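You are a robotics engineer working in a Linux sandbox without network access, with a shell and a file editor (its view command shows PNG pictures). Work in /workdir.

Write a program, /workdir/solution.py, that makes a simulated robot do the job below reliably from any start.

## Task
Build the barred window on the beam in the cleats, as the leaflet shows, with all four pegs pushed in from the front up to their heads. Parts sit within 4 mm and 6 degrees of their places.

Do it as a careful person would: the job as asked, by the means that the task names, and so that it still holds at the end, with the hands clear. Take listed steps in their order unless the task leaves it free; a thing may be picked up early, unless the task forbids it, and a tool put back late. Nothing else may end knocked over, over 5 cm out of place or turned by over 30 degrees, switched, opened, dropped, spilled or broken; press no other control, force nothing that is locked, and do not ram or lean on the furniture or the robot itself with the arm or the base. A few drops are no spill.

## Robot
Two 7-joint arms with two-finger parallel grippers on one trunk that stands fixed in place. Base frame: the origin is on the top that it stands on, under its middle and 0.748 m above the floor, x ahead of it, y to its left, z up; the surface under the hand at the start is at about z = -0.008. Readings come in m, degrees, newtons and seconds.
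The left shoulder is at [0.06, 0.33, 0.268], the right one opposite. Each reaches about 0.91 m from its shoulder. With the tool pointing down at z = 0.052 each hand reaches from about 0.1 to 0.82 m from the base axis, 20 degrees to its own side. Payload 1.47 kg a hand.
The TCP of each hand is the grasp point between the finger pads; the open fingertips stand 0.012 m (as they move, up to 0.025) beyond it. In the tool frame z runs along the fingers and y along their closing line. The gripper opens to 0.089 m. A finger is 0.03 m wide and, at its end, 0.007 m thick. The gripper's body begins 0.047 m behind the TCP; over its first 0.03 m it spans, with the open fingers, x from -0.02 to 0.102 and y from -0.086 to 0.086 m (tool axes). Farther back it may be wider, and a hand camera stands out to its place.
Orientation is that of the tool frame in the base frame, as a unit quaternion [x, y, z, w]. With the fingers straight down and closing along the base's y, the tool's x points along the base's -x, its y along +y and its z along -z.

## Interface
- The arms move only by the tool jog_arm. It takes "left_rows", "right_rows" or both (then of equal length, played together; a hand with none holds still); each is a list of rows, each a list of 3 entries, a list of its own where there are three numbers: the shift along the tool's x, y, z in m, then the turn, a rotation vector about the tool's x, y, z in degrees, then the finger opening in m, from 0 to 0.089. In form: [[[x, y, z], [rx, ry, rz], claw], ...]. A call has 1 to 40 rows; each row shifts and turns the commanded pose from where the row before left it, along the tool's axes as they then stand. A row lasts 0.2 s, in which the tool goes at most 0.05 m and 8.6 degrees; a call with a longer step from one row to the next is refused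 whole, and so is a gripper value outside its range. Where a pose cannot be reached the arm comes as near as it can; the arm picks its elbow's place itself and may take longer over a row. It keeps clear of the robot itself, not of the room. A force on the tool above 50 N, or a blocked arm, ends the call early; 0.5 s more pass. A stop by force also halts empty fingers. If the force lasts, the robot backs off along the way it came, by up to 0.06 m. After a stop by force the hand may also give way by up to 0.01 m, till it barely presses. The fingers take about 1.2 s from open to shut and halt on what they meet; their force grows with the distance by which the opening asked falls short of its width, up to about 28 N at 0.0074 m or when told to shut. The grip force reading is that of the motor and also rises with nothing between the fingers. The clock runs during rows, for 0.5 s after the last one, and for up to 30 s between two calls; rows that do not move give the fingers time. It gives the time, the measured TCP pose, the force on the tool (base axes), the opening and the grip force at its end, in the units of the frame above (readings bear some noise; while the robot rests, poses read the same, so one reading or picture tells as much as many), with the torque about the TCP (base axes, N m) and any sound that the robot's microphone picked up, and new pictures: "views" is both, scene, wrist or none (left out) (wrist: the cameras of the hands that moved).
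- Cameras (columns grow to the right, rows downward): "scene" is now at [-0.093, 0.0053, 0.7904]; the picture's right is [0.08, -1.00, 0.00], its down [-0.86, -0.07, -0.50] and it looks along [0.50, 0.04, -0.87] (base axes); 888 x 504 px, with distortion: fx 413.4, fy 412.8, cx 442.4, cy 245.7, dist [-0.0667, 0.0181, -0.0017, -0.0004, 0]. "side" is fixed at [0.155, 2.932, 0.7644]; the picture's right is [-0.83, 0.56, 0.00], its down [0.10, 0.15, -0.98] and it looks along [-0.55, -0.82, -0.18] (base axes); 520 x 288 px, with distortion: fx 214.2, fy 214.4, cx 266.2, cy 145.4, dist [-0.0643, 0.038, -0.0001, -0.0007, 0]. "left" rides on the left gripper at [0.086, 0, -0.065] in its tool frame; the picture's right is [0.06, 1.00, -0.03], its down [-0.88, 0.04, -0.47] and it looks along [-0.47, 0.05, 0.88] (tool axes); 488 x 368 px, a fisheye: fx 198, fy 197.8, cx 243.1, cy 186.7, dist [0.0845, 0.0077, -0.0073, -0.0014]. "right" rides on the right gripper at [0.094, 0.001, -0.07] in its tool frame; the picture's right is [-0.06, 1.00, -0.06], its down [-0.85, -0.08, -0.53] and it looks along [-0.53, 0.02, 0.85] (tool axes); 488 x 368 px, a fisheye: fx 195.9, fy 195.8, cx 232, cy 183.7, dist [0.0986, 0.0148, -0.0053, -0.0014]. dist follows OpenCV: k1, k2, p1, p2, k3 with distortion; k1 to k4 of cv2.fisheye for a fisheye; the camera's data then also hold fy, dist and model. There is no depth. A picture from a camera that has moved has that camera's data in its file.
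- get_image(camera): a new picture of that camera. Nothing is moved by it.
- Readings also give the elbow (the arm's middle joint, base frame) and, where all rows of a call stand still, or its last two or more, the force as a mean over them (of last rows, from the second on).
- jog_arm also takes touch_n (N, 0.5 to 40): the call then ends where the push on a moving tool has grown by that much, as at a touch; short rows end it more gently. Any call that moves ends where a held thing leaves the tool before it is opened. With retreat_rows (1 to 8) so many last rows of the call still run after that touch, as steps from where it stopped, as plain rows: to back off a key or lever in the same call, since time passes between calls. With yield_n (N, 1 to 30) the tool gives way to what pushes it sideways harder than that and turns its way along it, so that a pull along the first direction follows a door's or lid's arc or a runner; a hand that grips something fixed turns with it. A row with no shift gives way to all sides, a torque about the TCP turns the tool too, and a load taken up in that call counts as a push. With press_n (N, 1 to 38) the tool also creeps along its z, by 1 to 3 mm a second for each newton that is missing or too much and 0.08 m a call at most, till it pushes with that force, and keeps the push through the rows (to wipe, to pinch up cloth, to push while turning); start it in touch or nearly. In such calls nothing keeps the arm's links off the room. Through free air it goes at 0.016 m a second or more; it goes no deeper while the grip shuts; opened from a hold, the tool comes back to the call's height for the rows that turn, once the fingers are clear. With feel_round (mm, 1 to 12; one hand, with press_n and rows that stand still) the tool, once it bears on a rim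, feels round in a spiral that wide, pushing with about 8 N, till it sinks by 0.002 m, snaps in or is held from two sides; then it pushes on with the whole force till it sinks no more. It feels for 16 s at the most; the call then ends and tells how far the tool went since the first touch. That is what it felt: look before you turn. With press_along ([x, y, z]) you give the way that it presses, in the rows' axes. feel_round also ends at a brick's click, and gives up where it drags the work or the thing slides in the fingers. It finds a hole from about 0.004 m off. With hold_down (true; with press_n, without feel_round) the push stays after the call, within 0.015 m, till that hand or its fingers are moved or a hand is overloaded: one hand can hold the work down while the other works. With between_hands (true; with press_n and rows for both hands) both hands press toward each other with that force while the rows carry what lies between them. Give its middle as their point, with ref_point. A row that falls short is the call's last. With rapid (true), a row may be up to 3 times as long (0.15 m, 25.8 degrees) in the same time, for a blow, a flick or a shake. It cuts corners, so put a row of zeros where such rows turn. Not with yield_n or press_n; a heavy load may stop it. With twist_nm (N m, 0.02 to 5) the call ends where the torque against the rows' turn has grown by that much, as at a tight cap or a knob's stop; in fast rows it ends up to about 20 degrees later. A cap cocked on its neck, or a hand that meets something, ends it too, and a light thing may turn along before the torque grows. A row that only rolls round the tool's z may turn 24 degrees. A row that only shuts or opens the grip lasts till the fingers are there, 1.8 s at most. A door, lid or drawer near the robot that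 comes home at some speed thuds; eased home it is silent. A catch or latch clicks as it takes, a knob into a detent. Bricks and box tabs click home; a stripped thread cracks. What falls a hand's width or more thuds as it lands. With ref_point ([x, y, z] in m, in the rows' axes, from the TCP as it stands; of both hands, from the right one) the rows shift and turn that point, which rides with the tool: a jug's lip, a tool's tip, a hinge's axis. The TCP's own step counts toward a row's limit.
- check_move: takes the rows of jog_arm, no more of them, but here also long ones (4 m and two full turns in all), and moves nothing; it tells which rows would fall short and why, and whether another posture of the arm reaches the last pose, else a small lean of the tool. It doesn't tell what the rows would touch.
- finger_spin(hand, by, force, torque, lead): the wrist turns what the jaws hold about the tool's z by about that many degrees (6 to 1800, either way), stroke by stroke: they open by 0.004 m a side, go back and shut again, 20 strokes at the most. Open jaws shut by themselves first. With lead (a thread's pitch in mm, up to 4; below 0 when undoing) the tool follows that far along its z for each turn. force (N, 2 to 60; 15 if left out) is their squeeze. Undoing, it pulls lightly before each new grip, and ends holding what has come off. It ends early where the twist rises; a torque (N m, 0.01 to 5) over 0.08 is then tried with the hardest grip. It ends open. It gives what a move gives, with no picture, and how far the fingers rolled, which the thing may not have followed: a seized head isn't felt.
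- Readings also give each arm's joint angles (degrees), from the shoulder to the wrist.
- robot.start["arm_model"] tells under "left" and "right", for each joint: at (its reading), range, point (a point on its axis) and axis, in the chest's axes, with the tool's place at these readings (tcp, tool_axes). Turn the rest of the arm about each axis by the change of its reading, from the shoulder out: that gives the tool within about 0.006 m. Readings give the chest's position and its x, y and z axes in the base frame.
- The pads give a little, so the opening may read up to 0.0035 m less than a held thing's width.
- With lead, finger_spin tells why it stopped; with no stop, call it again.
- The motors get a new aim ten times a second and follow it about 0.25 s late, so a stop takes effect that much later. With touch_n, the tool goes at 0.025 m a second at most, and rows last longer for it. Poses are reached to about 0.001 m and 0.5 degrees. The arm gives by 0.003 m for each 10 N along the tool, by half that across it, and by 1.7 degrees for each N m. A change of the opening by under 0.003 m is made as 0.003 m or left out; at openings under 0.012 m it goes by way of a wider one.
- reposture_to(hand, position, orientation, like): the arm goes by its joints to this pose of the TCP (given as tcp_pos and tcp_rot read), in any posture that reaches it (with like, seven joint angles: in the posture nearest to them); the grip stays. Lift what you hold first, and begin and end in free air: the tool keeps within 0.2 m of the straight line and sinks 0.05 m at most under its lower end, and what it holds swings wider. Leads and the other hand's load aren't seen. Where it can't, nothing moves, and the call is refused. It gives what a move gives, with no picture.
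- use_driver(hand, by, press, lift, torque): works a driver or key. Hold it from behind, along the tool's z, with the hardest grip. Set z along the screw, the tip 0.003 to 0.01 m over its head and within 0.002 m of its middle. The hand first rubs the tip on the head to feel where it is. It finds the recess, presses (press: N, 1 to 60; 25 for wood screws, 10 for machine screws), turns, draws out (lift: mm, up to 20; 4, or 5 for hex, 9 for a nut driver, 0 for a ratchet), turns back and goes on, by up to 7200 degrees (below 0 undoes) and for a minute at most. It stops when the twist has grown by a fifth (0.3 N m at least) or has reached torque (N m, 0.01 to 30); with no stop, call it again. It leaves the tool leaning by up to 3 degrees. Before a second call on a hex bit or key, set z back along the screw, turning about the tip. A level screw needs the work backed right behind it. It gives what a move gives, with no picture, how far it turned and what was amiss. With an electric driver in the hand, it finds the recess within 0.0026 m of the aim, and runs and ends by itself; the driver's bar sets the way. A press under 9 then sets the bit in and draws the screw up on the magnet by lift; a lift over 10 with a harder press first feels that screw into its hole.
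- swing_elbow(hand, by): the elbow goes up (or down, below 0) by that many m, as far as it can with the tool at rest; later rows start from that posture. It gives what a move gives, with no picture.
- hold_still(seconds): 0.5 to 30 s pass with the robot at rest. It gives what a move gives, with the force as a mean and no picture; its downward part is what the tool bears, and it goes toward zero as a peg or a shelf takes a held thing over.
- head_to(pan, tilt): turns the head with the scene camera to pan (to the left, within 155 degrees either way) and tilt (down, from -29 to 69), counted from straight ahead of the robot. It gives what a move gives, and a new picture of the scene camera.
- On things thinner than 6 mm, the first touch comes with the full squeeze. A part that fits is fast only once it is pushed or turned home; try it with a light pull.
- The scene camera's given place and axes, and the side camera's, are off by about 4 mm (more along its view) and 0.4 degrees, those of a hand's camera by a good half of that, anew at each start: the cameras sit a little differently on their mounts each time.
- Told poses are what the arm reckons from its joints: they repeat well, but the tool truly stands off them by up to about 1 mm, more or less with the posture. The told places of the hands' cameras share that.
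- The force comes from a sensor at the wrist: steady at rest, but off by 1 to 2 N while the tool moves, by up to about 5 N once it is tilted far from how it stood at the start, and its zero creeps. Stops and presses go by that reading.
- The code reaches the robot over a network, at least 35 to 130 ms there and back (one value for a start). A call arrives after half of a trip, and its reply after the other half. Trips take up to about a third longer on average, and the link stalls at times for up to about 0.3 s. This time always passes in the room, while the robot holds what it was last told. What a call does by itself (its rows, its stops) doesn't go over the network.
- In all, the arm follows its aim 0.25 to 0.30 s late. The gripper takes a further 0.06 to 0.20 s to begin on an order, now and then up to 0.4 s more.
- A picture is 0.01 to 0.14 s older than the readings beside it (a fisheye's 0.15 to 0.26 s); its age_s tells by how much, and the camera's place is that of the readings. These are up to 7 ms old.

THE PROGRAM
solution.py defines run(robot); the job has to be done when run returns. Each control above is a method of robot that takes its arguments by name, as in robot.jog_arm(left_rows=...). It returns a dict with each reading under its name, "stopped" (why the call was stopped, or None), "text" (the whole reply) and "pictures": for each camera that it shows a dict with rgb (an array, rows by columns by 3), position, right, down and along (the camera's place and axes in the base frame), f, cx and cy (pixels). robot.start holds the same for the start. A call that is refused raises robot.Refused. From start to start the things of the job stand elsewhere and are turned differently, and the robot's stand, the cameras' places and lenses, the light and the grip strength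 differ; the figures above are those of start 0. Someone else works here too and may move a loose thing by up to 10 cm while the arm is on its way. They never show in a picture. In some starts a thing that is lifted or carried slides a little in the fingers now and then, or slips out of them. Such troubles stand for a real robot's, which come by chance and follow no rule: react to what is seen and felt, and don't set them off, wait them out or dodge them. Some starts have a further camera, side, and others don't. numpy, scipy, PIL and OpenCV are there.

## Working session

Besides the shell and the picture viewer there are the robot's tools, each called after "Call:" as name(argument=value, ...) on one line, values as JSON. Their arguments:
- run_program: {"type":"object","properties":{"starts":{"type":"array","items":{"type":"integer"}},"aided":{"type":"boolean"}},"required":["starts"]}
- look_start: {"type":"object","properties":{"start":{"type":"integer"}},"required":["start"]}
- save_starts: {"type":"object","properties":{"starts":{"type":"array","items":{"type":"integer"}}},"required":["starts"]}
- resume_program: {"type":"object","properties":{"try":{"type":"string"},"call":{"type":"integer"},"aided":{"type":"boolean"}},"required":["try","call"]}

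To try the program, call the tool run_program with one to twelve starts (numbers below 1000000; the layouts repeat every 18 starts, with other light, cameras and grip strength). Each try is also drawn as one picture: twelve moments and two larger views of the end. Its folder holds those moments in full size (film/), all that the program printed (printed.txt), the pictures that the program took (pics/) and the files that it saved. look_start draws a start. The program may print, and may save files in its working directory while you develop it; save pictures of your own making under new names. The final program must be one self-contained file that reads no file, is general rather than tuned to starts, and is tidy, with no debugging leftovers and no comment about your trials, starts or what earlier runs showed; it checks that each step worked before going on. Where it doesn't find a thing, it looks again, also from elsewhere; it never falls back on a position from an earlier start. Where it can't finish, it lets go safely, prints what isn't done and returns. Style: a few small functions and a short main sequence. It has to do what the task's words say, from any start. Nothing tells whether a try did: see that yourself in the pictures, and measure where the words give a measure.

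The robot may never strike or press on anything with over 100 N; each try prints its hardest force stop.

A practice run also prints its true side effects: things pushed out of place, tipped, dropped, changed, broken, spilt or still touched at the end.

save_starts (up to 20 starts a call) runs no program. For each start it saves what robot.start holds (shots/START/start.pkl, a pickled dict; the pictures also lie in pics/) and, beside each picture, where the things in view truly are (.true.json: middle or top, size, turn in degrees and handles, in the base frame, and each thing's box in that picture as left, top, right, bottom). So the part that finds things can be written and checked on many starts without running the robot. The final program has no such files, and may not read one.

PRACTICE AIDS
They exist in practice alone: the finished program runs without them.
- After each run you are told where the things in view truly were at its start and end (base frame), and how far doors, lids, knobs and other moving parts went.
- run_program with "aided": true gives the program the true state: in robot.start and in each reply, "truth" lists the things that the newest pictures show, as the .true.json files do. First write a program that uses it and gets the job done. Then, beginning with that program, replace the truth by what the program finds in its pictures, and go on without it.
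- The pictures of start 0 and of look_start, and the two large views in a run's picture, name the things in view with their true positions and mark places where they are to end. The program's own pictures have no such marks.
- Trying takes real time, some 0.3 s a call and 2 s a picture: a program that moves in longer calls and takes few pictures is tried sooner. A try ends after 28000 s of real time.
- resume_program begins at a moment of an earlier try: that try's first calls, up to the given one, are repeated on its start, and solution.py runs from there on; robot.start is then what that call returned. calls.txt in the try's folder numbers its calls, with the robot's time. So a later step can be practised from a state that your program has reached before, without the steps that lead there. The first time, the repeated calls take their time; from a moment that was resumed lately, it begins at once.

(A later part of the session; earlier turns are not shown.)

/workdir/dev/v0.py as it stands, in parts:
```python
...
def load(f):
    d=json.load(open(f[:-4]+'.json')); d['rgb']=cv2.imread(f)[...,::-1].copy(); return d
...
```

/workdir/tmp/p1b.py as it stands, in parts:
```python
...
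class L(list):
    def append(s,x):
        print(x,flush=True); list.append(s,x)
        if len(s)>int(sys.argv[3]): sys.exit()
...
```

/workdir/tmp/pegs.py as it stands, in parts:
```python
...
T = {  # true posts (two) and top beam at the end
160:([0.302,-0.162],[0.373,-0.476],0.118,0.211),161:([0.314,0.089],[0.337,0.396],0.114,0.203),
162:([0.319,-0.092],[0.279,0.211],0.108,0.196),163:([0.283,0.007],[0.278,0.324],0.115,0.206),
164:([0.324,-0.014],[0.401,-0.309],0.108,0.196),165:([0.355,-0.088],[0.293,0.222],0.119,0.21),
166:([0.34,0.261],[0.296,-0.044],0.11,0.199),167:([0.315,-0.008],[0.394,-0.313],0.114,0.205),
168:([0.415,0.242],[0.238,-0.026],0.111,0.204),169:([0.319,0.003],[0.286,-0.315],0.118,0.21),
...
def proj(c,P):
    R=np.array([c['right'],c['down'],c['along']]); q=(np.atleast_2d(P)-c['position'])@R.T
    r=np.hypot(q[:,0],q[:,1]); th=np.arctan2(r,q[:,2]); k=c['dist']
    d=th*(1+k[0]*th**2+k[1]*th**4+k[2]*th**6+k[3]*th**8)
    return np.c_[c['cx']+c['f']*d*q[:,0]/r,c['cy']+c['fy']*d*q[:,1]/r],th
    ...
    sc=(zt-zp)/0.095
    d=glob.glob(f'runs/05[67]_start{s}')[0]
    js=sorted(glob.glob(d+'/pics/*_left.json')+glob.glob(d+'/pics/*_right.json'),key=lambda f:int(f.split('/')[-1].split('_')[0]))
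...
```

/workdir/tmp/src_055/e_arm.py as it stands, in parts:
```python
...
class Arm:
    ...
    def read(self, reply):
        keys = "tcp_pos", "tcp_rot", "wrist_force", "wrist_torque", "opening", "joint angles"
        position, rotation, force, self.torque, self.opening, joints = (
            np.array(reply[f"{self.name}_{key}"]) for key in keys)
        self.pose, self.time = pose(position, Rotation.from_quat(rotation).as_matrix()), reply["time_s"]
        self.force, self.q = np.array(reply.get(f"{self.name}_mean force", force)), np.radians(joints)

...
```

View /workdir/tmp/m.png

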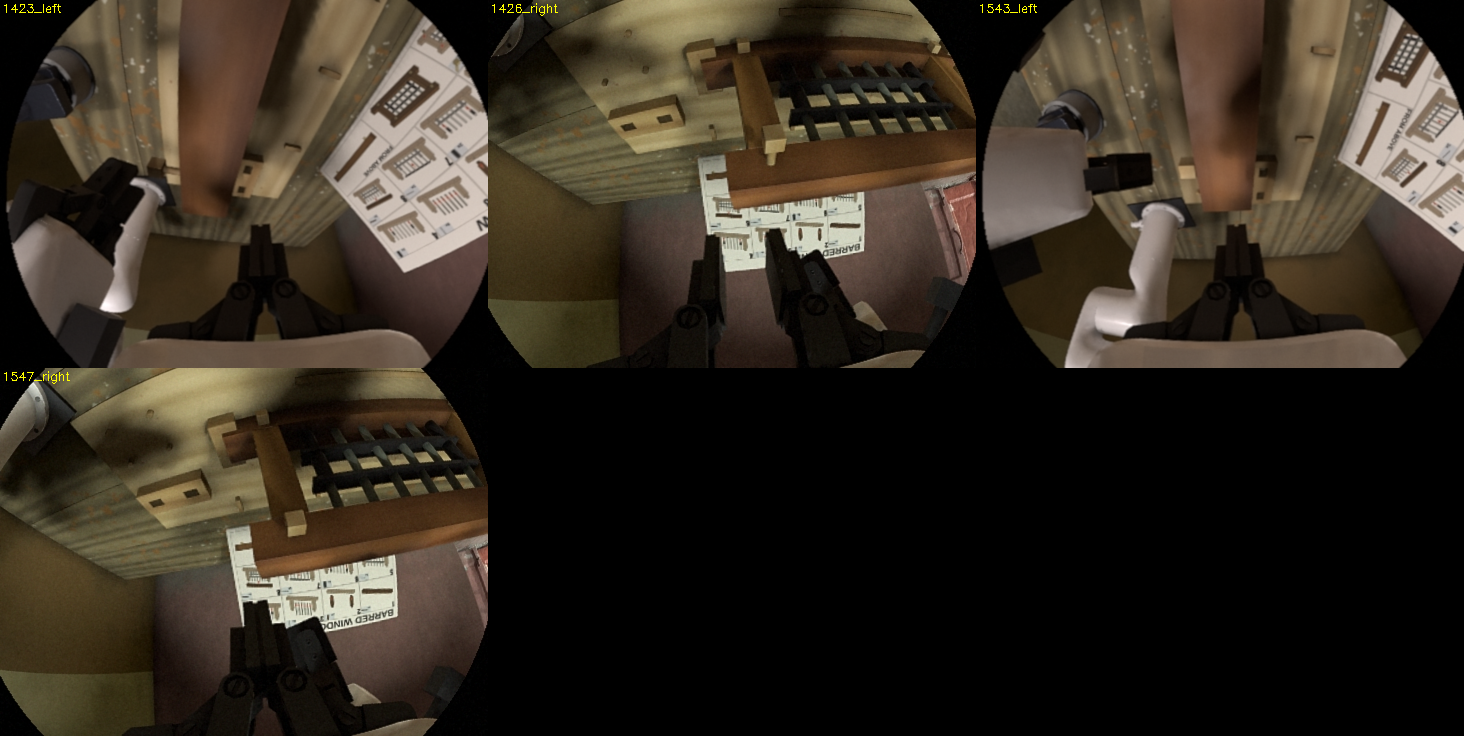

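View /workdir/tmp/m2.png

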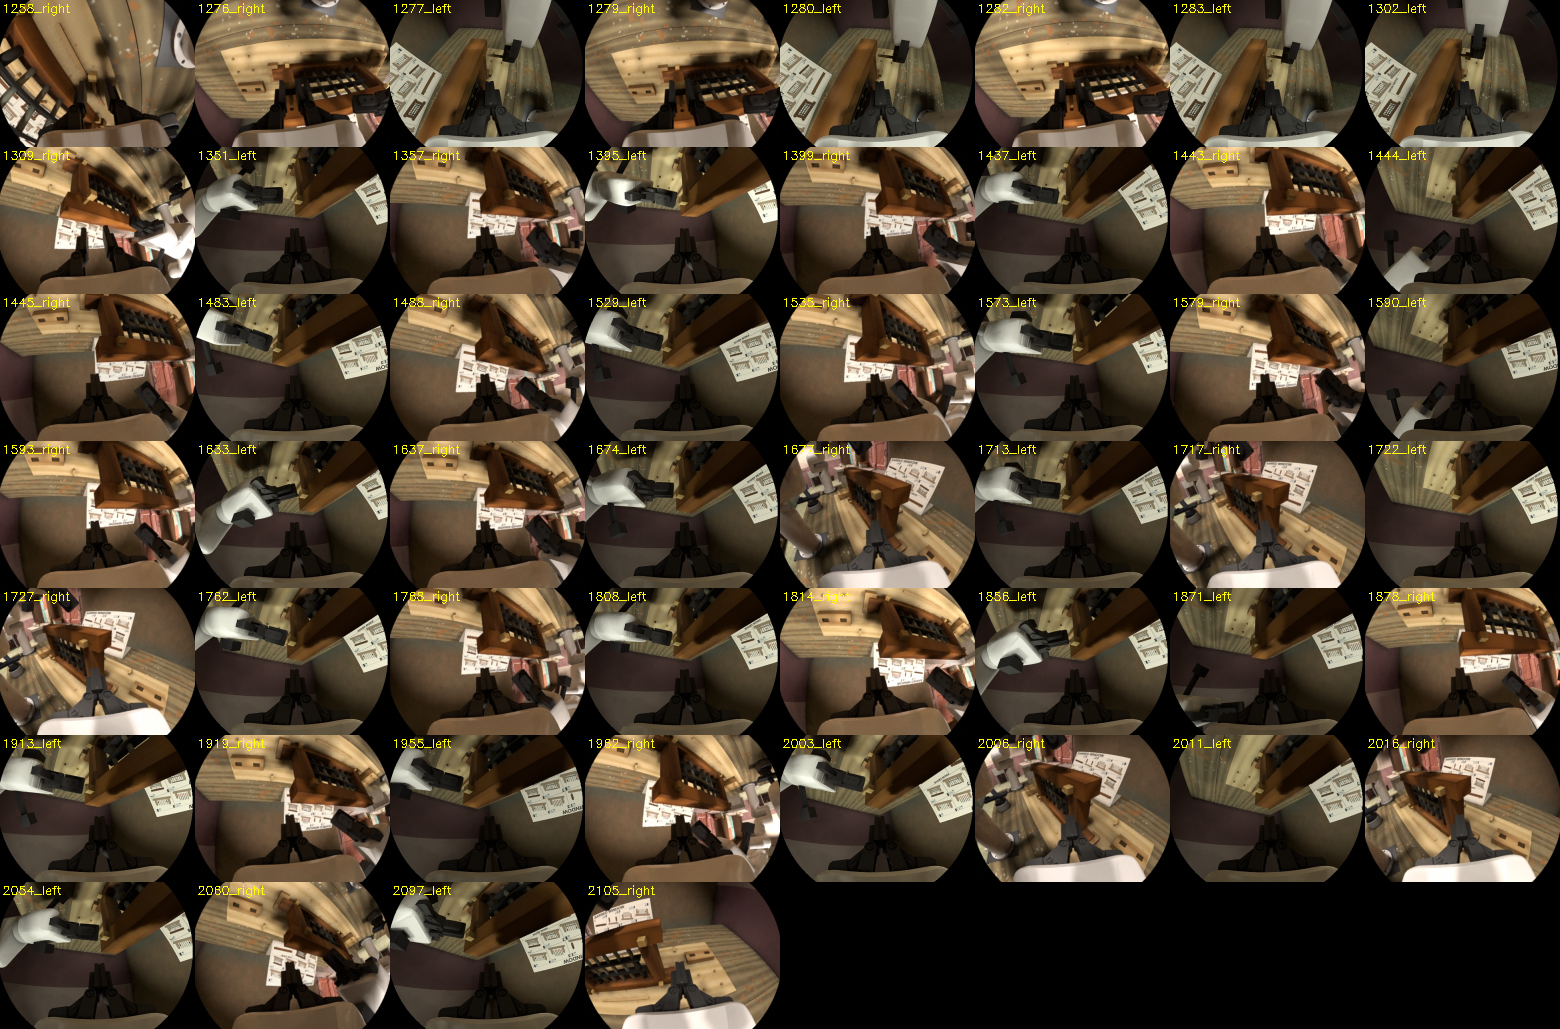

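```bash
cd /workdir && cat > tmp/pegs2.py <<'EOF'
import sys, json, glob, numpy as np, cv2, itertools
src=open('tmp/pegs.py').read(); exec(src[:src.index('rows=[]')])
def tiles(s,names):
    a,b,zp,zt=T[s]; a,b=np.array(a+[0]),np.array(b+[0])
    if a[1]<b[1]: a,b=b,a
    sc=np.linalg.norm(a-b)/0.33; x=(b-a)/np.linalg.norm(b-a); front=np.cross(x,[0,0,1.])
    if front[0]>0: front=-front
    d=glob.glob(f'runs/05[67]_start{s}')[0]; out=[]; Z=np.array([0,0,1.])
    head=b+[0,0,zp+0.091*sc]+0.033*sc*front
    for n in names:
        c=json.load(open(f'{d}/pics/{n}.json')); im=cv2.imread(f'{d}/pics/{n}.png'); dist=np.linalg.norm(c['position']-head)
        uv=proj(c,head)[0][0]; k=120/(0.035/dist*c['f']); M=np.array([[k,0,120-k*uv[0]],[0,k,120-k*uv[1]]])
        t=cv2.warpAffine(im,M,(240,240),flags=cv2.INTER_CUBIC); t=np.clip(t*(200/np.percentile(t,98)),0,255).astype(np.uint8)
        for i,j,l in itertools.product((-1,1),repeat=3):
            q=proj(c,head+0.008*sc*(i*x+j*front+l*Z))[0][0]; cv2.circle(t,tuple((M@np.r_[q,1]).round().astype(int)),1,(0,0,255) if j>0 else (0,255,0),-1)
        for u,l in itertools.product(np.arange(-0.04,0.041,0.008),(-0.016,0.024)):
            q=proj(c,head+sc*(u*x-0.008*front+l*Z))[0][0]; cv2.circle(t,tuple((M@np.r_[q,1]).round().astype(int)),1,(255,255,0),-1)
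        cv2.putText(t,f"{s} {n}",(2,12),0,0.4,(0,255,255),1); out.append(t)
    return out
ts=tiles(166,['1423_left','1543_left','1547_right'])+tiles(171,'1302_left 1309_right 1351_left 1357_right 1395_left 1437_left 1677_right 1717_right 1871_left 2006_right 2016_right 2054_left 2060_right 2097_left 2105_right'.split())
cv2.imwrite('tmp/m.png',np.vstack([np.hstack(ts[i:i+6]) for i in range(0,18,6)]))
EOF
python tmp/pegs2.py; sed -n '/^class View/,/^def confirm/p' src/d_vision.py; grep -n "def view" -A8 src/f_site.py
```

```text
class View:
    """A picture of a hand camera, with the boxes of the hands that stand in it."""

    def __init__(self, picture, arm, hands):
        self.picture, self.arm, self.hands = picture, arm, hands
        self.told = camera_pose(picture)
        smooth = cv2.GaussianBlur(picture["rgb"].astype(np.float32), (0, 0), 0.7)
        self.image = smooth + 1.5 * cv2.GaussianBlur(smooth - smooth.mean(2, keepdims=True), (0, 0), 0.7)
        tints = np.log(smooth + 4) @ np.float32([[1 / 3, 1, 0], [1 / 3, -1, 1], [1 / 3, 0, -1]])
        self.tints = tints - np.median(tints[20:-140:4, 60:-60:4], (0, 1))

    @property
    def eye(self):
        return self.told @ twist(self.arm.camera_error)

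    def pixels(self, local):
        """Where points given in the camera's frame appear, and whether they are in the picture."""
        lens, (k1, k2, k3, k4) = self.picture, map(float, self.picture["dist"])
        off_axis = np.sqrt(local[..., 0] ** 2 + local[..., 1] ** 2) + 1e-9
        angle = np.arctan2(off_axis, local[..., 2])
        square = angle * angle
        gain = angle * (1 + square * (k1 + square * (k2 + square * (k3 + square * k4)))) / off_axis
        u, v = lens["f"] * gain * local[..., 0] + lens["cx"], lens["fy"] * gain * local[..., 1] + lens["cy"]
        rows, columns = self.image.shape[:2]
        return np.stack([u, v], -1), (angle < 1.12) & (u > 4) & (v > 4) & (u < columns - 5) & (v < rows - 5)

    def project(self, points):
        return self.pixels(carry(inverse(self.eye), points))

    @cached_property
    def edge_maps(self):
        """How well an edge of each of eight directions stands out near each pixel: coarse, then fine."""
        dx, dy = (cv2.Sobel(self.image, -1, k, 1 - k, ksize=1) for k in (1, 0))
        light = cv2.blur(self.image.mean(2), (7, 7)) + 15
        xx, xy, yy = (dx * dx).sum(2), (dx * dy).sum(2), (dy * dy).sum(2)
        strength, doubled = np.clip(np.sqrt(xx + yy) / light / 0.3 - 0.25, 0, 1), np.arctan2(-2 * xy, yy - xx)
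        maps = np.dstack([strength * np.clip(2 * np.cos(doubled - k * np.pi / 4) - 0.8, 0, 1) for k in range(8)])
        near = [cv2.GaussianBlur(cv2.dilate(maps, np.ones((3, 3))), (0, 0), 2), cv2.GaussianBlur(maps, (0, 0), 0.7)]
        return np.array([100 * (level - cv2.blur(level, (25, 25))) for level in near]).astype(np.int8)

    def scores(self, edges, poses, level):
        """How well the edge samples lie on the picture's edges, for many poses."""
        local, edges = (inverse(self.eye) @ poses)[:, :3].astype(np.float32), edges.astype(np.float32)
        points, tangents, face_a, face_b = (
            np.moveaxis(np.moveaxis(local[..., :3], 1, 0) @ edges[:, k:k + 3].T, 0, -1) for k in (0, 3, 6, 9))
        points += local[:, None, :, 3]
        sight = -unit(points)
        facing = np.maximum((face_a * sight).sum(-1), (face_b * sight).sum(-1)) > 0.12
        if edges[:, 12].any():
            points, facing = points + edges[:, 12:] * unit(np.cross(tangents, sight)), facing | (edges[:, 12] != 0)
        uv, inside = self.pixels(points)
        run, seen = self.pixels(points + 0.001 * tangents)[0] - uv, inside & facing
        direction = np.rint(np.arctan2(run[..., 1], run[..., 0]) * (8 / np.pi)).astype(int) & 7
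        u, v = (np.rint(uv[..., k] * seen).astype(int) for k in (0, 1))
        return (self.edge_maps[level][v, u, direction] * seen).sum(1) / (facing.sum(1) + 3) / 100

    def likeness(self, part, poses):
        """How much of the part, in each pose, covers pixels of its own tint rather than the bench's."""
        uv, inside = self.project(carry(poses, part.spine(9)))
        u, v = (np.rint(uv[..., k] * inside).astype(int) for k in (0, 1))
        tint = np.array(TINTS[part.kind])
        return (inside * (1 + np.tanh((self.tints[v, u] - 0.6 * tint) @ (tint / TINT_SPREAD ** 2) / 2)) / 2).mean(-1)

    def sees(self, points, screens):
        return self.project(points)[1] & ~hidden(self.eye[:3, 3], points, np.vstack([self.hands, screens]), 0.01)

    def match(self, part, eye, cores, reach):
        """Pairs the part's visible edge samples with picture edges up to reach pixels off.

        Gives the points, each one's offset in pixels, that offset's slope in space, and the edge's strength.
        """
        edges, own_eye = part.edges, (inverse(part.pose) @ eye)[:3, 3]
        sight = unit(own_eye - edges[:, :3])
        facing = np.maximum((edges[:, 6:9] * sight).sum(1), (edges[:, 9:12] * sight).sum(1)) > 0.12
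        points = carry(part.pose, edges[:, :3] + edges[:, 12:] * unit(np.cross(edges[:, 3:6], sight)))
        uv, inside = self.pixels(carry(inverse(eye), points))
        seen = (inside & (facing | (edges[:, 12] != 0)) & (np.abs((edges[:, 3:6] * sight).sum(1)) < 0.97)
                & ~hidden(eye[:3, 3], points, np.vstack([cores, self.hands])))
        points, uv, tangents = points[seen], uv[seen], edges[seen, 3:6] @ part.pose[:3, :3].T
        if not seen.any():
            return points, np.zeros(0), points, np.zeros(0)
        flow = (self.pixels(carry(inverse(eye), points[:, None] + 1e-5 * np.eye(3)))[0] - uv[:, None]) / 1e-5
        along = unit((tangents[:, None] @ flow)[:, 0])
        across, steps = along[:, ::-1] * (1, -1), np.arange(-reach - 1, reach + 1.1, 0.5)
        lines = uv[:, None] + steps[:, None] * across[:, None]
        colours = sum(cv2.remap(self.image, (lines + k * along[:, None]).astype(np.float32), None, cv2.INTER_CUBIC)
                      for k in (-1, 0, 1)) / 3
        change = np.linalg.norm(colours[:, 2:] - colours[:, :-2], axis=2) / (colours.mean((1, 2))[:, None] + 15)
        before, here, after = change[:, :-2], change[:, 1:-1], change[:, 2:]
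        peaks = np.where((here >= before) & (here >= after), np.minimum(here / 0.2, 1.5), 0)
        pick = np.arange(len(uv)), np.argmax(peaks * np.exp(-(steps[2:-2] / reach) ** 2), 1)
        offsets = steps[2:-2][pick[1]] + ((before - after) / np.minimum(before - 2 * here + after, -1e-6))[pick] / 4
        return points, offsets, (flow @ across[..., None])[..., 0], np.clip(2 * peaks[pick] - 0.4, 0, 1)


def camera_pose(picture):
    return tidy(pose(picture["position"], np.column_stack([picture["right"], picture["down"], picture["along"]])))


def levers(frame, points, slopes):
    """How offsets change when the points are shifted along and turned about the frame's axes."""
    return np.hstack([slopes @ frame[:3, :3], np.cross(points - frame[:3, 3], slopes) @ frame[:3, :3]])


def spread(mm, degrees):
    return np.r_[np.broadcast_to(mm, 3) / 1000, np.radians(np.broadcast_to(degrees, 3))] + 1e-7


def fit(free, views, others=(), reaches=NEAR, calibrate=False, sway=1.0, evidence=0):
    """Moves parts onto the pictures' edges by least squares; gives the share of each one's edges that is seen.

    free lists (part, frame, spread): how far the part may shift along and turn about that frame's axes.
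    Each view may be off its told place, the more so with sway. To calibrate is to fit the kit's scale
    and the hand cameras' mounting errors too. A share is taken of at least evidence edge samples.
    """
    arms = list({view.arm.name: view.arm for view in views}.values()) if calibrate else []
    sigma = np.array([item[2] for item in free] + [sway * spread(0.4, 0.07)] * len(views)
                     + [spread(2.5, 0.3)] * len(arms) + [[0.05 if calibrate else 1e-7] * 6])
    state = np.zeros_like(sigma)
    for k, arm in enumerate(arms, len(free) + len(views)):
        state[k] = arm.camera_error
    first = [(part.pose, part.scale) for part, _, _ in free]
    for reach in reaches:
        cores = np.vstack([part.cores() for part in [item[0] for item in free] + list(others)])
        found = []
        for (i, (part, frame, _)), (j, view) in product(enumerate(free), enumerate(views, len(free))):
            eye = view.eye @ twist(state[j])
            points, offsets, slopes, strengths = view.match(part, eye, cores, reach)
            J = np.zeros((len(points),) + state.shape)
            J[:, i], J[:, j] = levers(frame, points, slopes), -levers(eye, points, slopes)
            J[:, -1, 0] = ((points - part.centre) * slopes).sum(1)
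            if calibrate:
                J[:, len(free) + len(views) + arms.index(view.arm)] = J[:, j]
            found.append((J.reshape(len(J), state.size), offsets, strengths, np.full(len(J), i)))
        J, offsets, strengths, owner = map(np.concatenate, zip(*found))
        misses = offsets
        for _ in range(5):
            weighted = J.T * strengths / (1 + (4 * misses / reach) ** 2) / 0.5 ** 2
            step = np.linalg.solve(weighted @ J + np.diag(sigma.ravel() ** -2),
                                   weighted @ offsets - (state / sigma ** 2).ravel())
            misses = offsets - J @ step
        state += step.reshape(state.shape)
        for (part, frame, _), (at, scale), change in zip(free, first, state):
            part.pose, part.scale = tidy(frame @ twist(change) @ inverse(frame) @ at), scale * (1 + state[-1, 0])
        for k, arm in enumerate(arms, len(free) + len(views)):
            arm.camera_error = state[k].copy()
    hits = strengths * (np.abs(misses) < 0.8)
    return [hits[owner == i].sum() / max((owner == i).sum() + 5, evidence) for i in range(len(free))]


def in_sight(part, views, others=()):
    """How many of a part's edge samples the views should show."""
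    cores = np.vstack([each.cores() for each in (part, *others)])
    return sum(len(view.match(part, view.eye, cores, 1)[0]) for view in views)


def spot_beam(view, height=0.043, grain=0.0015):
    """The best match in a view for the beam's row of dark holes, as (score, beam)."""
    xs, ys = np.arange(0.05, 0.7, grain), np.arange(-0.7, 0.7, grain)
    uv, inside = view.project(np.stack(np.broadcast_arrays(xs[:, None], ys, height), -1))
    flat = np.log(np.abs(cv2.remap(view.image[..., 0], uv.astype(np.float32), None, cv2.INTER_LINEAR)) + 8)
    dark = cv2.GaussianBlur(cv2.morphologyEx(flat, cv2.MORPH_BLACKHAT, np.ones((17, 17))), (0, 0), 2.5) * inside
    blobs = np.argwhere((dark == cv2.dilate(dark, np.ones((13, 13)))) & (dark > 0.2))
    blobs = blobs[np.argsort(-dark[tuple(blobs.T)])[:400]]
    run = (blobs[None] - blobs[:, None]) / np.ptp(BAR_X)
    i, j = np.nonzero((np.abs(np.linalg.norm(run, axis=2) * grain - 0.96) < 0.13) & (run[..., 1] < 0))
    if not len(i):
        return 0, None
    middle, run = (blobs[i] + blobs[j]) / 2, run[i, j]

    def shade(xs, y=0.0):
        at = middle[:, None] + np.array(xs)[:, None] * run[:, None] + y * (run[:, ::-1] * (1, -1))[:, None]
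        return cv2.remap(flat, at[..., ::-1].astype(np.float32), None, cv2.INTER_LINEAR)

    holes = np.r_[BAR_X, -POST_X, POST_X]
    around = np.min([shade(holes + 0.021), shade(holes - 0.021), shade(holes, 0.016), shade(holes, -0.016)], 0)
    scores = np.clip(around - shade(holes), -0.3, 0.6).mean(1)
    k = np.argmax(scores)
    scale = np.linalg.norm(run[k]) * grain
    at = shift(*((xs[0], ys[0]) + middle[k] * grain), height - 0.04 * scale)
    return scores[k], Part("beam", at @ turn(Z, np.degrees(np.arctan2(run[k, 1], run[k, 0]))), scale)


def ground(points, solids, highest=0.07):
    """The height of the topmost thing under each point, leaving out things that are higher than that."""
    heights, corners = np.full((1000, 1000), -1, np.float32), carry(solids, CORNERS)
    for solid in sorted(corners[corners[..., 2].max(1) < highest], key=lambda solid: solid[:, 2].max()):
        cv2.fillConvexPoly(heights, cv2.convexHull(np.int32(solid[:, :2] * 400 + 500)), solid[:, 2].max())
    cells = np.clip(np.int32(points * 400 + 500), 0, 999)
    return heights[cells[..., 1], cells[..., 0]]


def resting_poses(part, spots, solids, fallen):
    """Random poses in which a part might stand, lie or lean over these spots; a fallen one also steeply or high up."""
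    rests = RANDOM.choice(RESTS[part.kind] + [turn(X, 90), turn(X, 180)] * fallen, len(spots))
    tilts = RANDOM.uniform(-25, 25, len(spots)) * RANDOM.choice([0, 0, 0.25, 1] + [2.5] * fallen, len(spots))
    poses = pose(spots * (1, 1, 0)) @ turn(Z, RANDOM.uniform(0, 360, len(spots))) @ turn(Y, tilts) @ rests
    spine, foot = carry(poses, part.spine(21)), carry(poses, part.corners)[..., 2].min(1)
    under = np.where(RANDOM.random((len(spots), 1)) < 0.2 * fallen, ground(spine, solids, 0.25), ground(spine, solids))
    poses[:, 2, 3] = (under - spine[..., 2]).max(1) + spine[..., 2].min(1) - foot
    return poses


def best_views(views, points, screens, count):
    """Weights of the nearest views that show each point."""
    weights = np.array([view.sees(points, screens) / (0.6 + ((points - view.eye[:3, 3]) ** 2).sum(1) / 0.4 ** 2)
                        for view in views])
    return weights * (np.argsort(np.argsort(-weights, 0), 0) < count)


def search(part, poses, views, solids):
    """Breeds the guessed poses of a part toward those that the views support; gives the best distinct ones."""
    extent = part.corners.max(0)
    scatter = np.r_[1 + 30 * extent, 1 / np.sqrt((extent ** 2).sum() - extent ** 2)]
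    for survivors, children, noise, level, count in BREEDING:
        shape = len(poses), children, 6
        steps = RANDOM.normal(0, noise, shape) * scatter * (RANDOM.random(shape) < 0.4)
        steps[:, 0] = 0
        centres, brood = poses[:, :3, 3], poses[:, None] @ twist(steps)
        edges, totals = RANDOM.permutation(part.edges)[:count], np.zeros(brood.shape[:2])
        weights = best_views(views, centres, solids if children > 1 else NO_BOXES, 4 + 2 * level)
        for view, weight in zip(views, weights):
            if weight.any():
                tried = brood[weight > 0].reshape(-1, 4, 4)
                scores = view.scores(edges, tried, level) + 0.3 * view.likeness(part, tried)
                totals[weight > 0] += weight[weight > 0, None] * scores.reshape(-1, children)
        order = np.argsort(-totals.max(1) / (weights.sum(0) + 0.5))
        poses = brood[order, totals.argmax(1)[order]]
        cells = np.hstack([np.floor(poses[:, :3, 3] / (0.01 + extent.max() / 10)), np.abs(poses[:, 2, :3]) > 0.7])
        poses = poses[np.sort(np.unique(cells, axis=0, return_index=True)[1])[:2 * survivors]]
        poses = poses[clearance(poses[:, None] @ part.solids, solids, 0.0) > -0.004 - noise][:survivors]
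    return [Part(part.kind, at, part.scale) for at in poses]


def confirm(part, views, others, freedom, **options):
62:    def view(self, arm):
63-        return View(arm.picture(), arm, np.vstack([MAST] + [each.boxes() for each in self.arms]))
64-
65-
66-class Space:
67-    """What an arm has to keep clear of: things in the room, the robot's trunk, and the other arm in some postures."""
68-
69-    def __init__(self, site, arm, things, postures=NO_POSTURES):
70-        other = site.other(arm)
```

View /workdir/tmp/m.png

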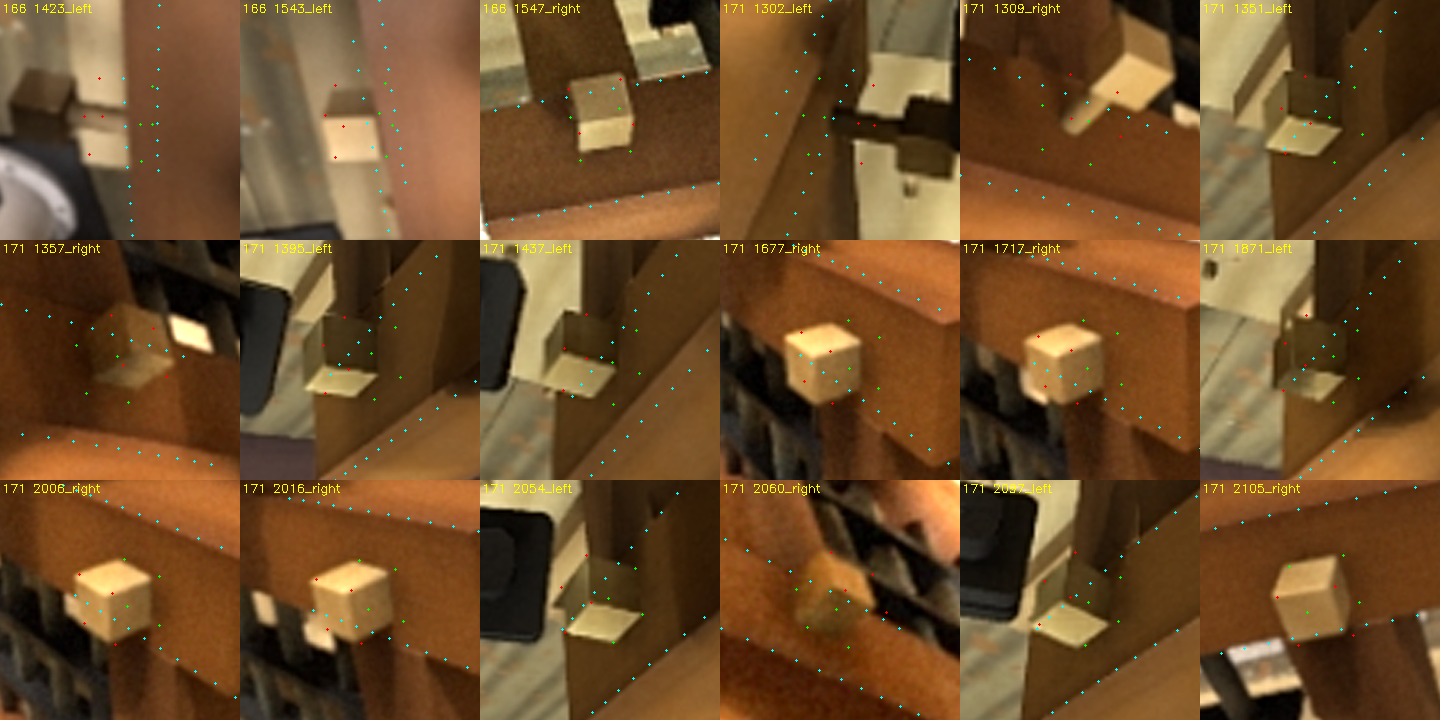

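```bash
cd /workdir && sed -n 1,64p src/f_site.py; grep -n "calibrate" -B14 -A10 src/g_survey.py | head -70; grep -n "def out_and_aside" -A6 src/*.py; grep -n "^NEAR\|^FAR\|def level" -A3 src/d_vision.py; grep -n "def look_at" -A14 src/*.py; grep -n "def aim_camera" -A34 src/*.py | cut -d- -f3-
```

```text
# ---------------------------------------------------------------- getting about

UNSURVEYED = box((-0.2, 1), (-1, 1), (-0.1, 0.22))[None]
FOLDED = np.radians(166)  # an elbow bent farther than this leaves the hand little freedom


class Site:
    """What is known of the bench: the bottom beam, the loose parts and those built in."""

    def __init__(self, robot):
        self.arms = [Arm(robot, "left"), Arm(robot, "right")]
        self.beam, self.loose, self.built, self.lost, self.doubted = None, [], [], [], []
        self.leaflet, self.keep_out = leaflet(0, 0.33), UNSURVEYED

    @property
    def frame(self):
        """Maps the kit's nominal measures in the window's frame to the base frame."""
        return self.beam.pose @ np.diag([self.beam.scale] * 3 + [1])

    @property
    def time(self):
        return max(arm.time for arm in self.arms)

    def at(self, x, y, z):
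        return self.beam.pose @ shift(*np.multiply((x, y, z), self.beam.scale))

    def point(self, x, y, z=0.0):
        return self.at(x, y, z)[:3, 3]

    def parts(self, *without):
        """The parts that are not in a hand."""
        without = [None, *without] + [arm.load for arm in self.arms]
        return [part for part in [self.beam] + self.loose + self.built if part not in without]

    def solids(self, *without):
        """Boxes round what things can rest on."""
        return np.vstack([self.frame @ FURNITURE] + [part.boxes() for part in self.parts(*without)])

    def obstacles(self, *without):
        """Boxes round all that the arms keep clear of."""
        known = [self.solids(*without), self.frame @ self.leaflet, self.beam.pose @ WALLS] if self.beam else []
        return np.vstack([MAST, self.keep_out, *known])

    def lose(self, part, doubted=False):
        """Notes that a part has to be looked for. A doubted one may never have been where it was believed to be."""
        self.loose.remove(part)
        self.lost.append(part)
        self.doubted += [part] * doubted

    def find(self, lost, part):
        self.lost.remove(lost)
        self.loose.append(part)

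    def other(self, arm):
        return self.arms[arm is self.arms[0]]

    def nearer(self, point):
        return self.arms[int(point[1] < 0)]

    def view(self, arm):
        return View(arm.picture(), arm, np.vstack([MAST] + [each.boxes() for each in self.arms]))

35-    return [view for spot, sight in OVERVIEW
36-            for view in look_at(site, site.arms[spot[0] > 0.15], site.point(*spot), 0.36, sight)]
37-
38-
39-def close_ups(site):
40-    """Views of the beam from four sides with each hand."""
41-    views = []
42-    for arm, side in zip(site.arms, SIDES):
43-        make_room(site, arm)
44-        for x, sight in ((0.05, (0, 0.6, -1)), (0, (0.7, 0, -1)), (-0.05, (0, -0.6, -1)), (0, (-0.7, 0, -1))):
45-            views += look_at(site, arm, site.point(x * side, -0.03, 0.03), 0.17, sight)
46-    return views
47-
48-
49:def calibrate(site, views):
50:    fit([(site.beam, *level(site.beam, 8, (0, 0, 2)))], views, site.loose, FAR, calibrate=True)
51-
52-
53-def find_leaflet(site, views):
54-    """Finds where along the back of the board the white leaflet stands."""
55-    xs = np.arange(-0.4, 0.401, 0.01)
56-    points = carry(site.frame @ shift(y=0.262) @ turn(X, -28), grid(xs, [0], np.arange(0.02, 0.2, 0.01)))
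57-    white, count = 0, 1
58-    for view in views:
59-        seen, grey = view.sees(points, NO_BOXES), view.picture["rgb"].min(2)
60-        u, v = np.rint(view.project(points)[0].T * seen).astype(int)
--
108-def missing(site, kind):
109-    return KIT[kind][0] - sum(part.kind == kind for part in site.parts())
110-
111-
112-def locate_all(site, kinds, views):
113-    for kind in kinds:
114-        while missing(site, kind):
115-            score, part = locate(site, kind, site.frame @ box(*KIT[kind][1:], (0, 0)), views)
116-            if score < LIKELY:
117-                break
118-            site.loose.append(part)
119-
120-
121-def survey(site):
122:    """Finds the beam and the loose parts, and calibrates the hand cameras on the beam."""
123-    find_beam(site)
124-    views = overview(site)
125:    calibrate(site, views)
126-    find_leaflet(site, views)
127-    for kind in RACKS:
128-        site.loose += in_racks(site, kind, views)
129-    locate_all(site, ("top beam", "post"), views)
130-    site.keep_out = UNSURVEYED if missing(site, "post") or missing(site, "bar") else shift(z=-0.17) @ UNSURVEYED
131-    views += close_ups(site)
132:    calibrate(site, views)
133-    for part in site.loose:
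134-        part.scale = site.beam.scale
135-        confirm(part, views, site.parts(part), level(part, 3, 2))
136-    locate_all(site, KIT, views)
137-    site.keep_out = NO_BOXES
138-    site.lost = [Part(kind, site.at(*np.mean(KIT[kind][1:], 1), 0.3), site.beam.scale)
139-                 for kind in KIT for _ in range(missing(site, kind))]
140-
141-
142-def look_round(site, spot, distance):
src/h_plan.py:73:def out_and_aside(at, place):
src/h_plan.py-74-    """How far a pose lies out of a seat, and how far to the side of the way in."""
src/h_plan.py-75-    offset = (at - place.seat)[:3, 3]
src/h_plan.py-76-    return offset @ place.out, np.linalg.norm(np.cross(offset, place.out))
src/h_plan.py-77-
src/h_plan.py-78-
src/h_plan.py-79-def outside(place, gives, by):
6:NEAR, FAR = (3, 2, 1.5, 1.5), (6, 4, 3, 2, 1.5, 1.5)  # pixels within which edges are paired, round by round
7-BREEDING = (  # survivors, children of each, their scatter in m, edge map, edge samples
8-    (1000, 1, 0, 0, 24), (300, 10, 0.008, 0, 40), (120, 20, 0.007, 0, 60), (60, 30, 0.006, 0, 80),
9-    (30, 40, 0.005, 0, 100), (20, 50, 0.003, 0, 150), (10, 60, 0.0015, 1, 300))
src/f_site.py:263:def look_at(site, arm, target, distance, *sights):
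src/f_site.py-264-    """A list with a view of a point along a line of sight in the window's axes; empty if the arm can't get there."""
src/f_site.py-265-    with suppress(NoWay):
src/f_site.py-266-        points = target + np.outer((0, 0.012, -0.012), Y)
src/f_site.py-267-        aim_camera(site, arm, points, distance, sights @ (site.beam.pose if site.beam else UPRIGHT)[:3, :3].T)
src/f_site.py-268-        return [site.view(arm)]
src/f_site.py-269-    return []
src/f_site.py-270-
src/f_site.py-271-
src/f_site.py-272-def stand_aside(site, arm, coming=NO_POSTURES):
src/f_site.py-273-    side = np.sign(arm.chain.shoulder[1])
src/f_site.py-274-    bearing, reach, yaw = grid(range(-40, 161, 20), (0.3, 0.42, 0.54), range(0, 360, 60)).T
src/f_site.py-275-    spots = pose(arm.chain.shoulder) @ turn(Z, side * bearing) @ pose(np.outer(reach, X) + 0.1 * Z)
src/f_site.py-276-    goals = spots @ turn(Z, yaw) @ DOWN
src/f_site.py-277-    away = np.linalg.norm((goals[:, :3, 3] - site.beam.centre)[:, :2], axis=1)
src/f_site.py:244:def aim_camera(site, arm, points, distance, sights, coming=NO_POSTURES):
    """Takes a hand camera to where it sees some points from about that far, along one of the lines of sight."""
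    yaw, tilt, aside, factor = RANDOM.uniform((0, -90, -0.8, 0), (360, 45, 0.8, 1), (12000, 4)).T
    turned, gaze = turn(Z, yaw) @ turn(Y, 180 - tilt), turn(Y, -20)[:3, 2]
    rays = distance * (1 + 1.4 * factor[:, None] ** 2) * carry(turned, unit(gaze + aside[:, None, None] * Y))[:, 0]
    goals = np.vstack([arm.aim[None], pose(points[0] - rays) @ turned @ pose(-arm.mount[:3, 3])])
    rays = points[0] - (goals @ arm.mount)[:, :3, 3]
    screens = np.vstack([MAST, arm.column, site.other(arm).boxes()] + [part.cores() for part in site.parts()])
    penalties = (1.5 * np.abs(np.linalg.norm(rays, axis=1) / distance - 1)
                 + 4 * (1 - unit(rays) @ unit(sights).T).min(1)
                 + ((unit(rays)[:, None] @ goals[:, :3, :3])[:, 0] - gaze) ** 2 @ (6, 2.5, 4))
    penalties[0] -= 0.3
    near = np.linalg.norm(goals[:, :3, 3] - 0.25 * goals[:, :3, 2] - arm.chain.shoulder, axis=1) < 0.71
    for point, local in zip(points, np.swapaxes(carry(inverse(goals[near]), points), 0, 1)):
        behind_hand = hidden(arm.mount[:3, 3], local, arm.riding())
        penalties[near] += 2.5 * (behind_hand | hidden(point, points[0] - rays[near], screens))
    go_to_best(site, arm, goals[near & (penalties < 9)], penalties[near & (penalties < 9)], coming)


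def look_at(site, arm, target, distance, *sights):
    """A list with a view of a point along a line of sight in the window's axes; empty if the arm can't get there."""
    with suppress(NoWay):
        points = target + np.outer((0, 0.012, -0.012), Y)
        aim_camera(site, arm, points, distance, sights @ (site.beam.pose if site.beam else UPRIGHT)[:3, :3].T)
        return [site.view(arm)]
    return []


def stand_aside(site, arm, coming=NO_POSTURES):
    side = np.sign(arm.chain.shoulder[1])
    bearing, reach, yaw = grid(range(-40, 161, 20), (0.3, 0.42, 0.54), range(0, 360, 60)).T
    spots = pose(arm.chain.shoulder) @ turn(Z, side * bearing) @ pose(np.outer(reach, X) + 0.1 * Z)
    goals = spots @ turn(Z, yaw) @ DOWN
    away = np.linalg.norm((goals[:, :3, 3] - site.beam.centre)[:, :2], axis=1)
    go_to_best(site, arm, goals, 6 * np.maximum(0, 0.5 - away) + (bearing > 120), coming, -0.02)
```

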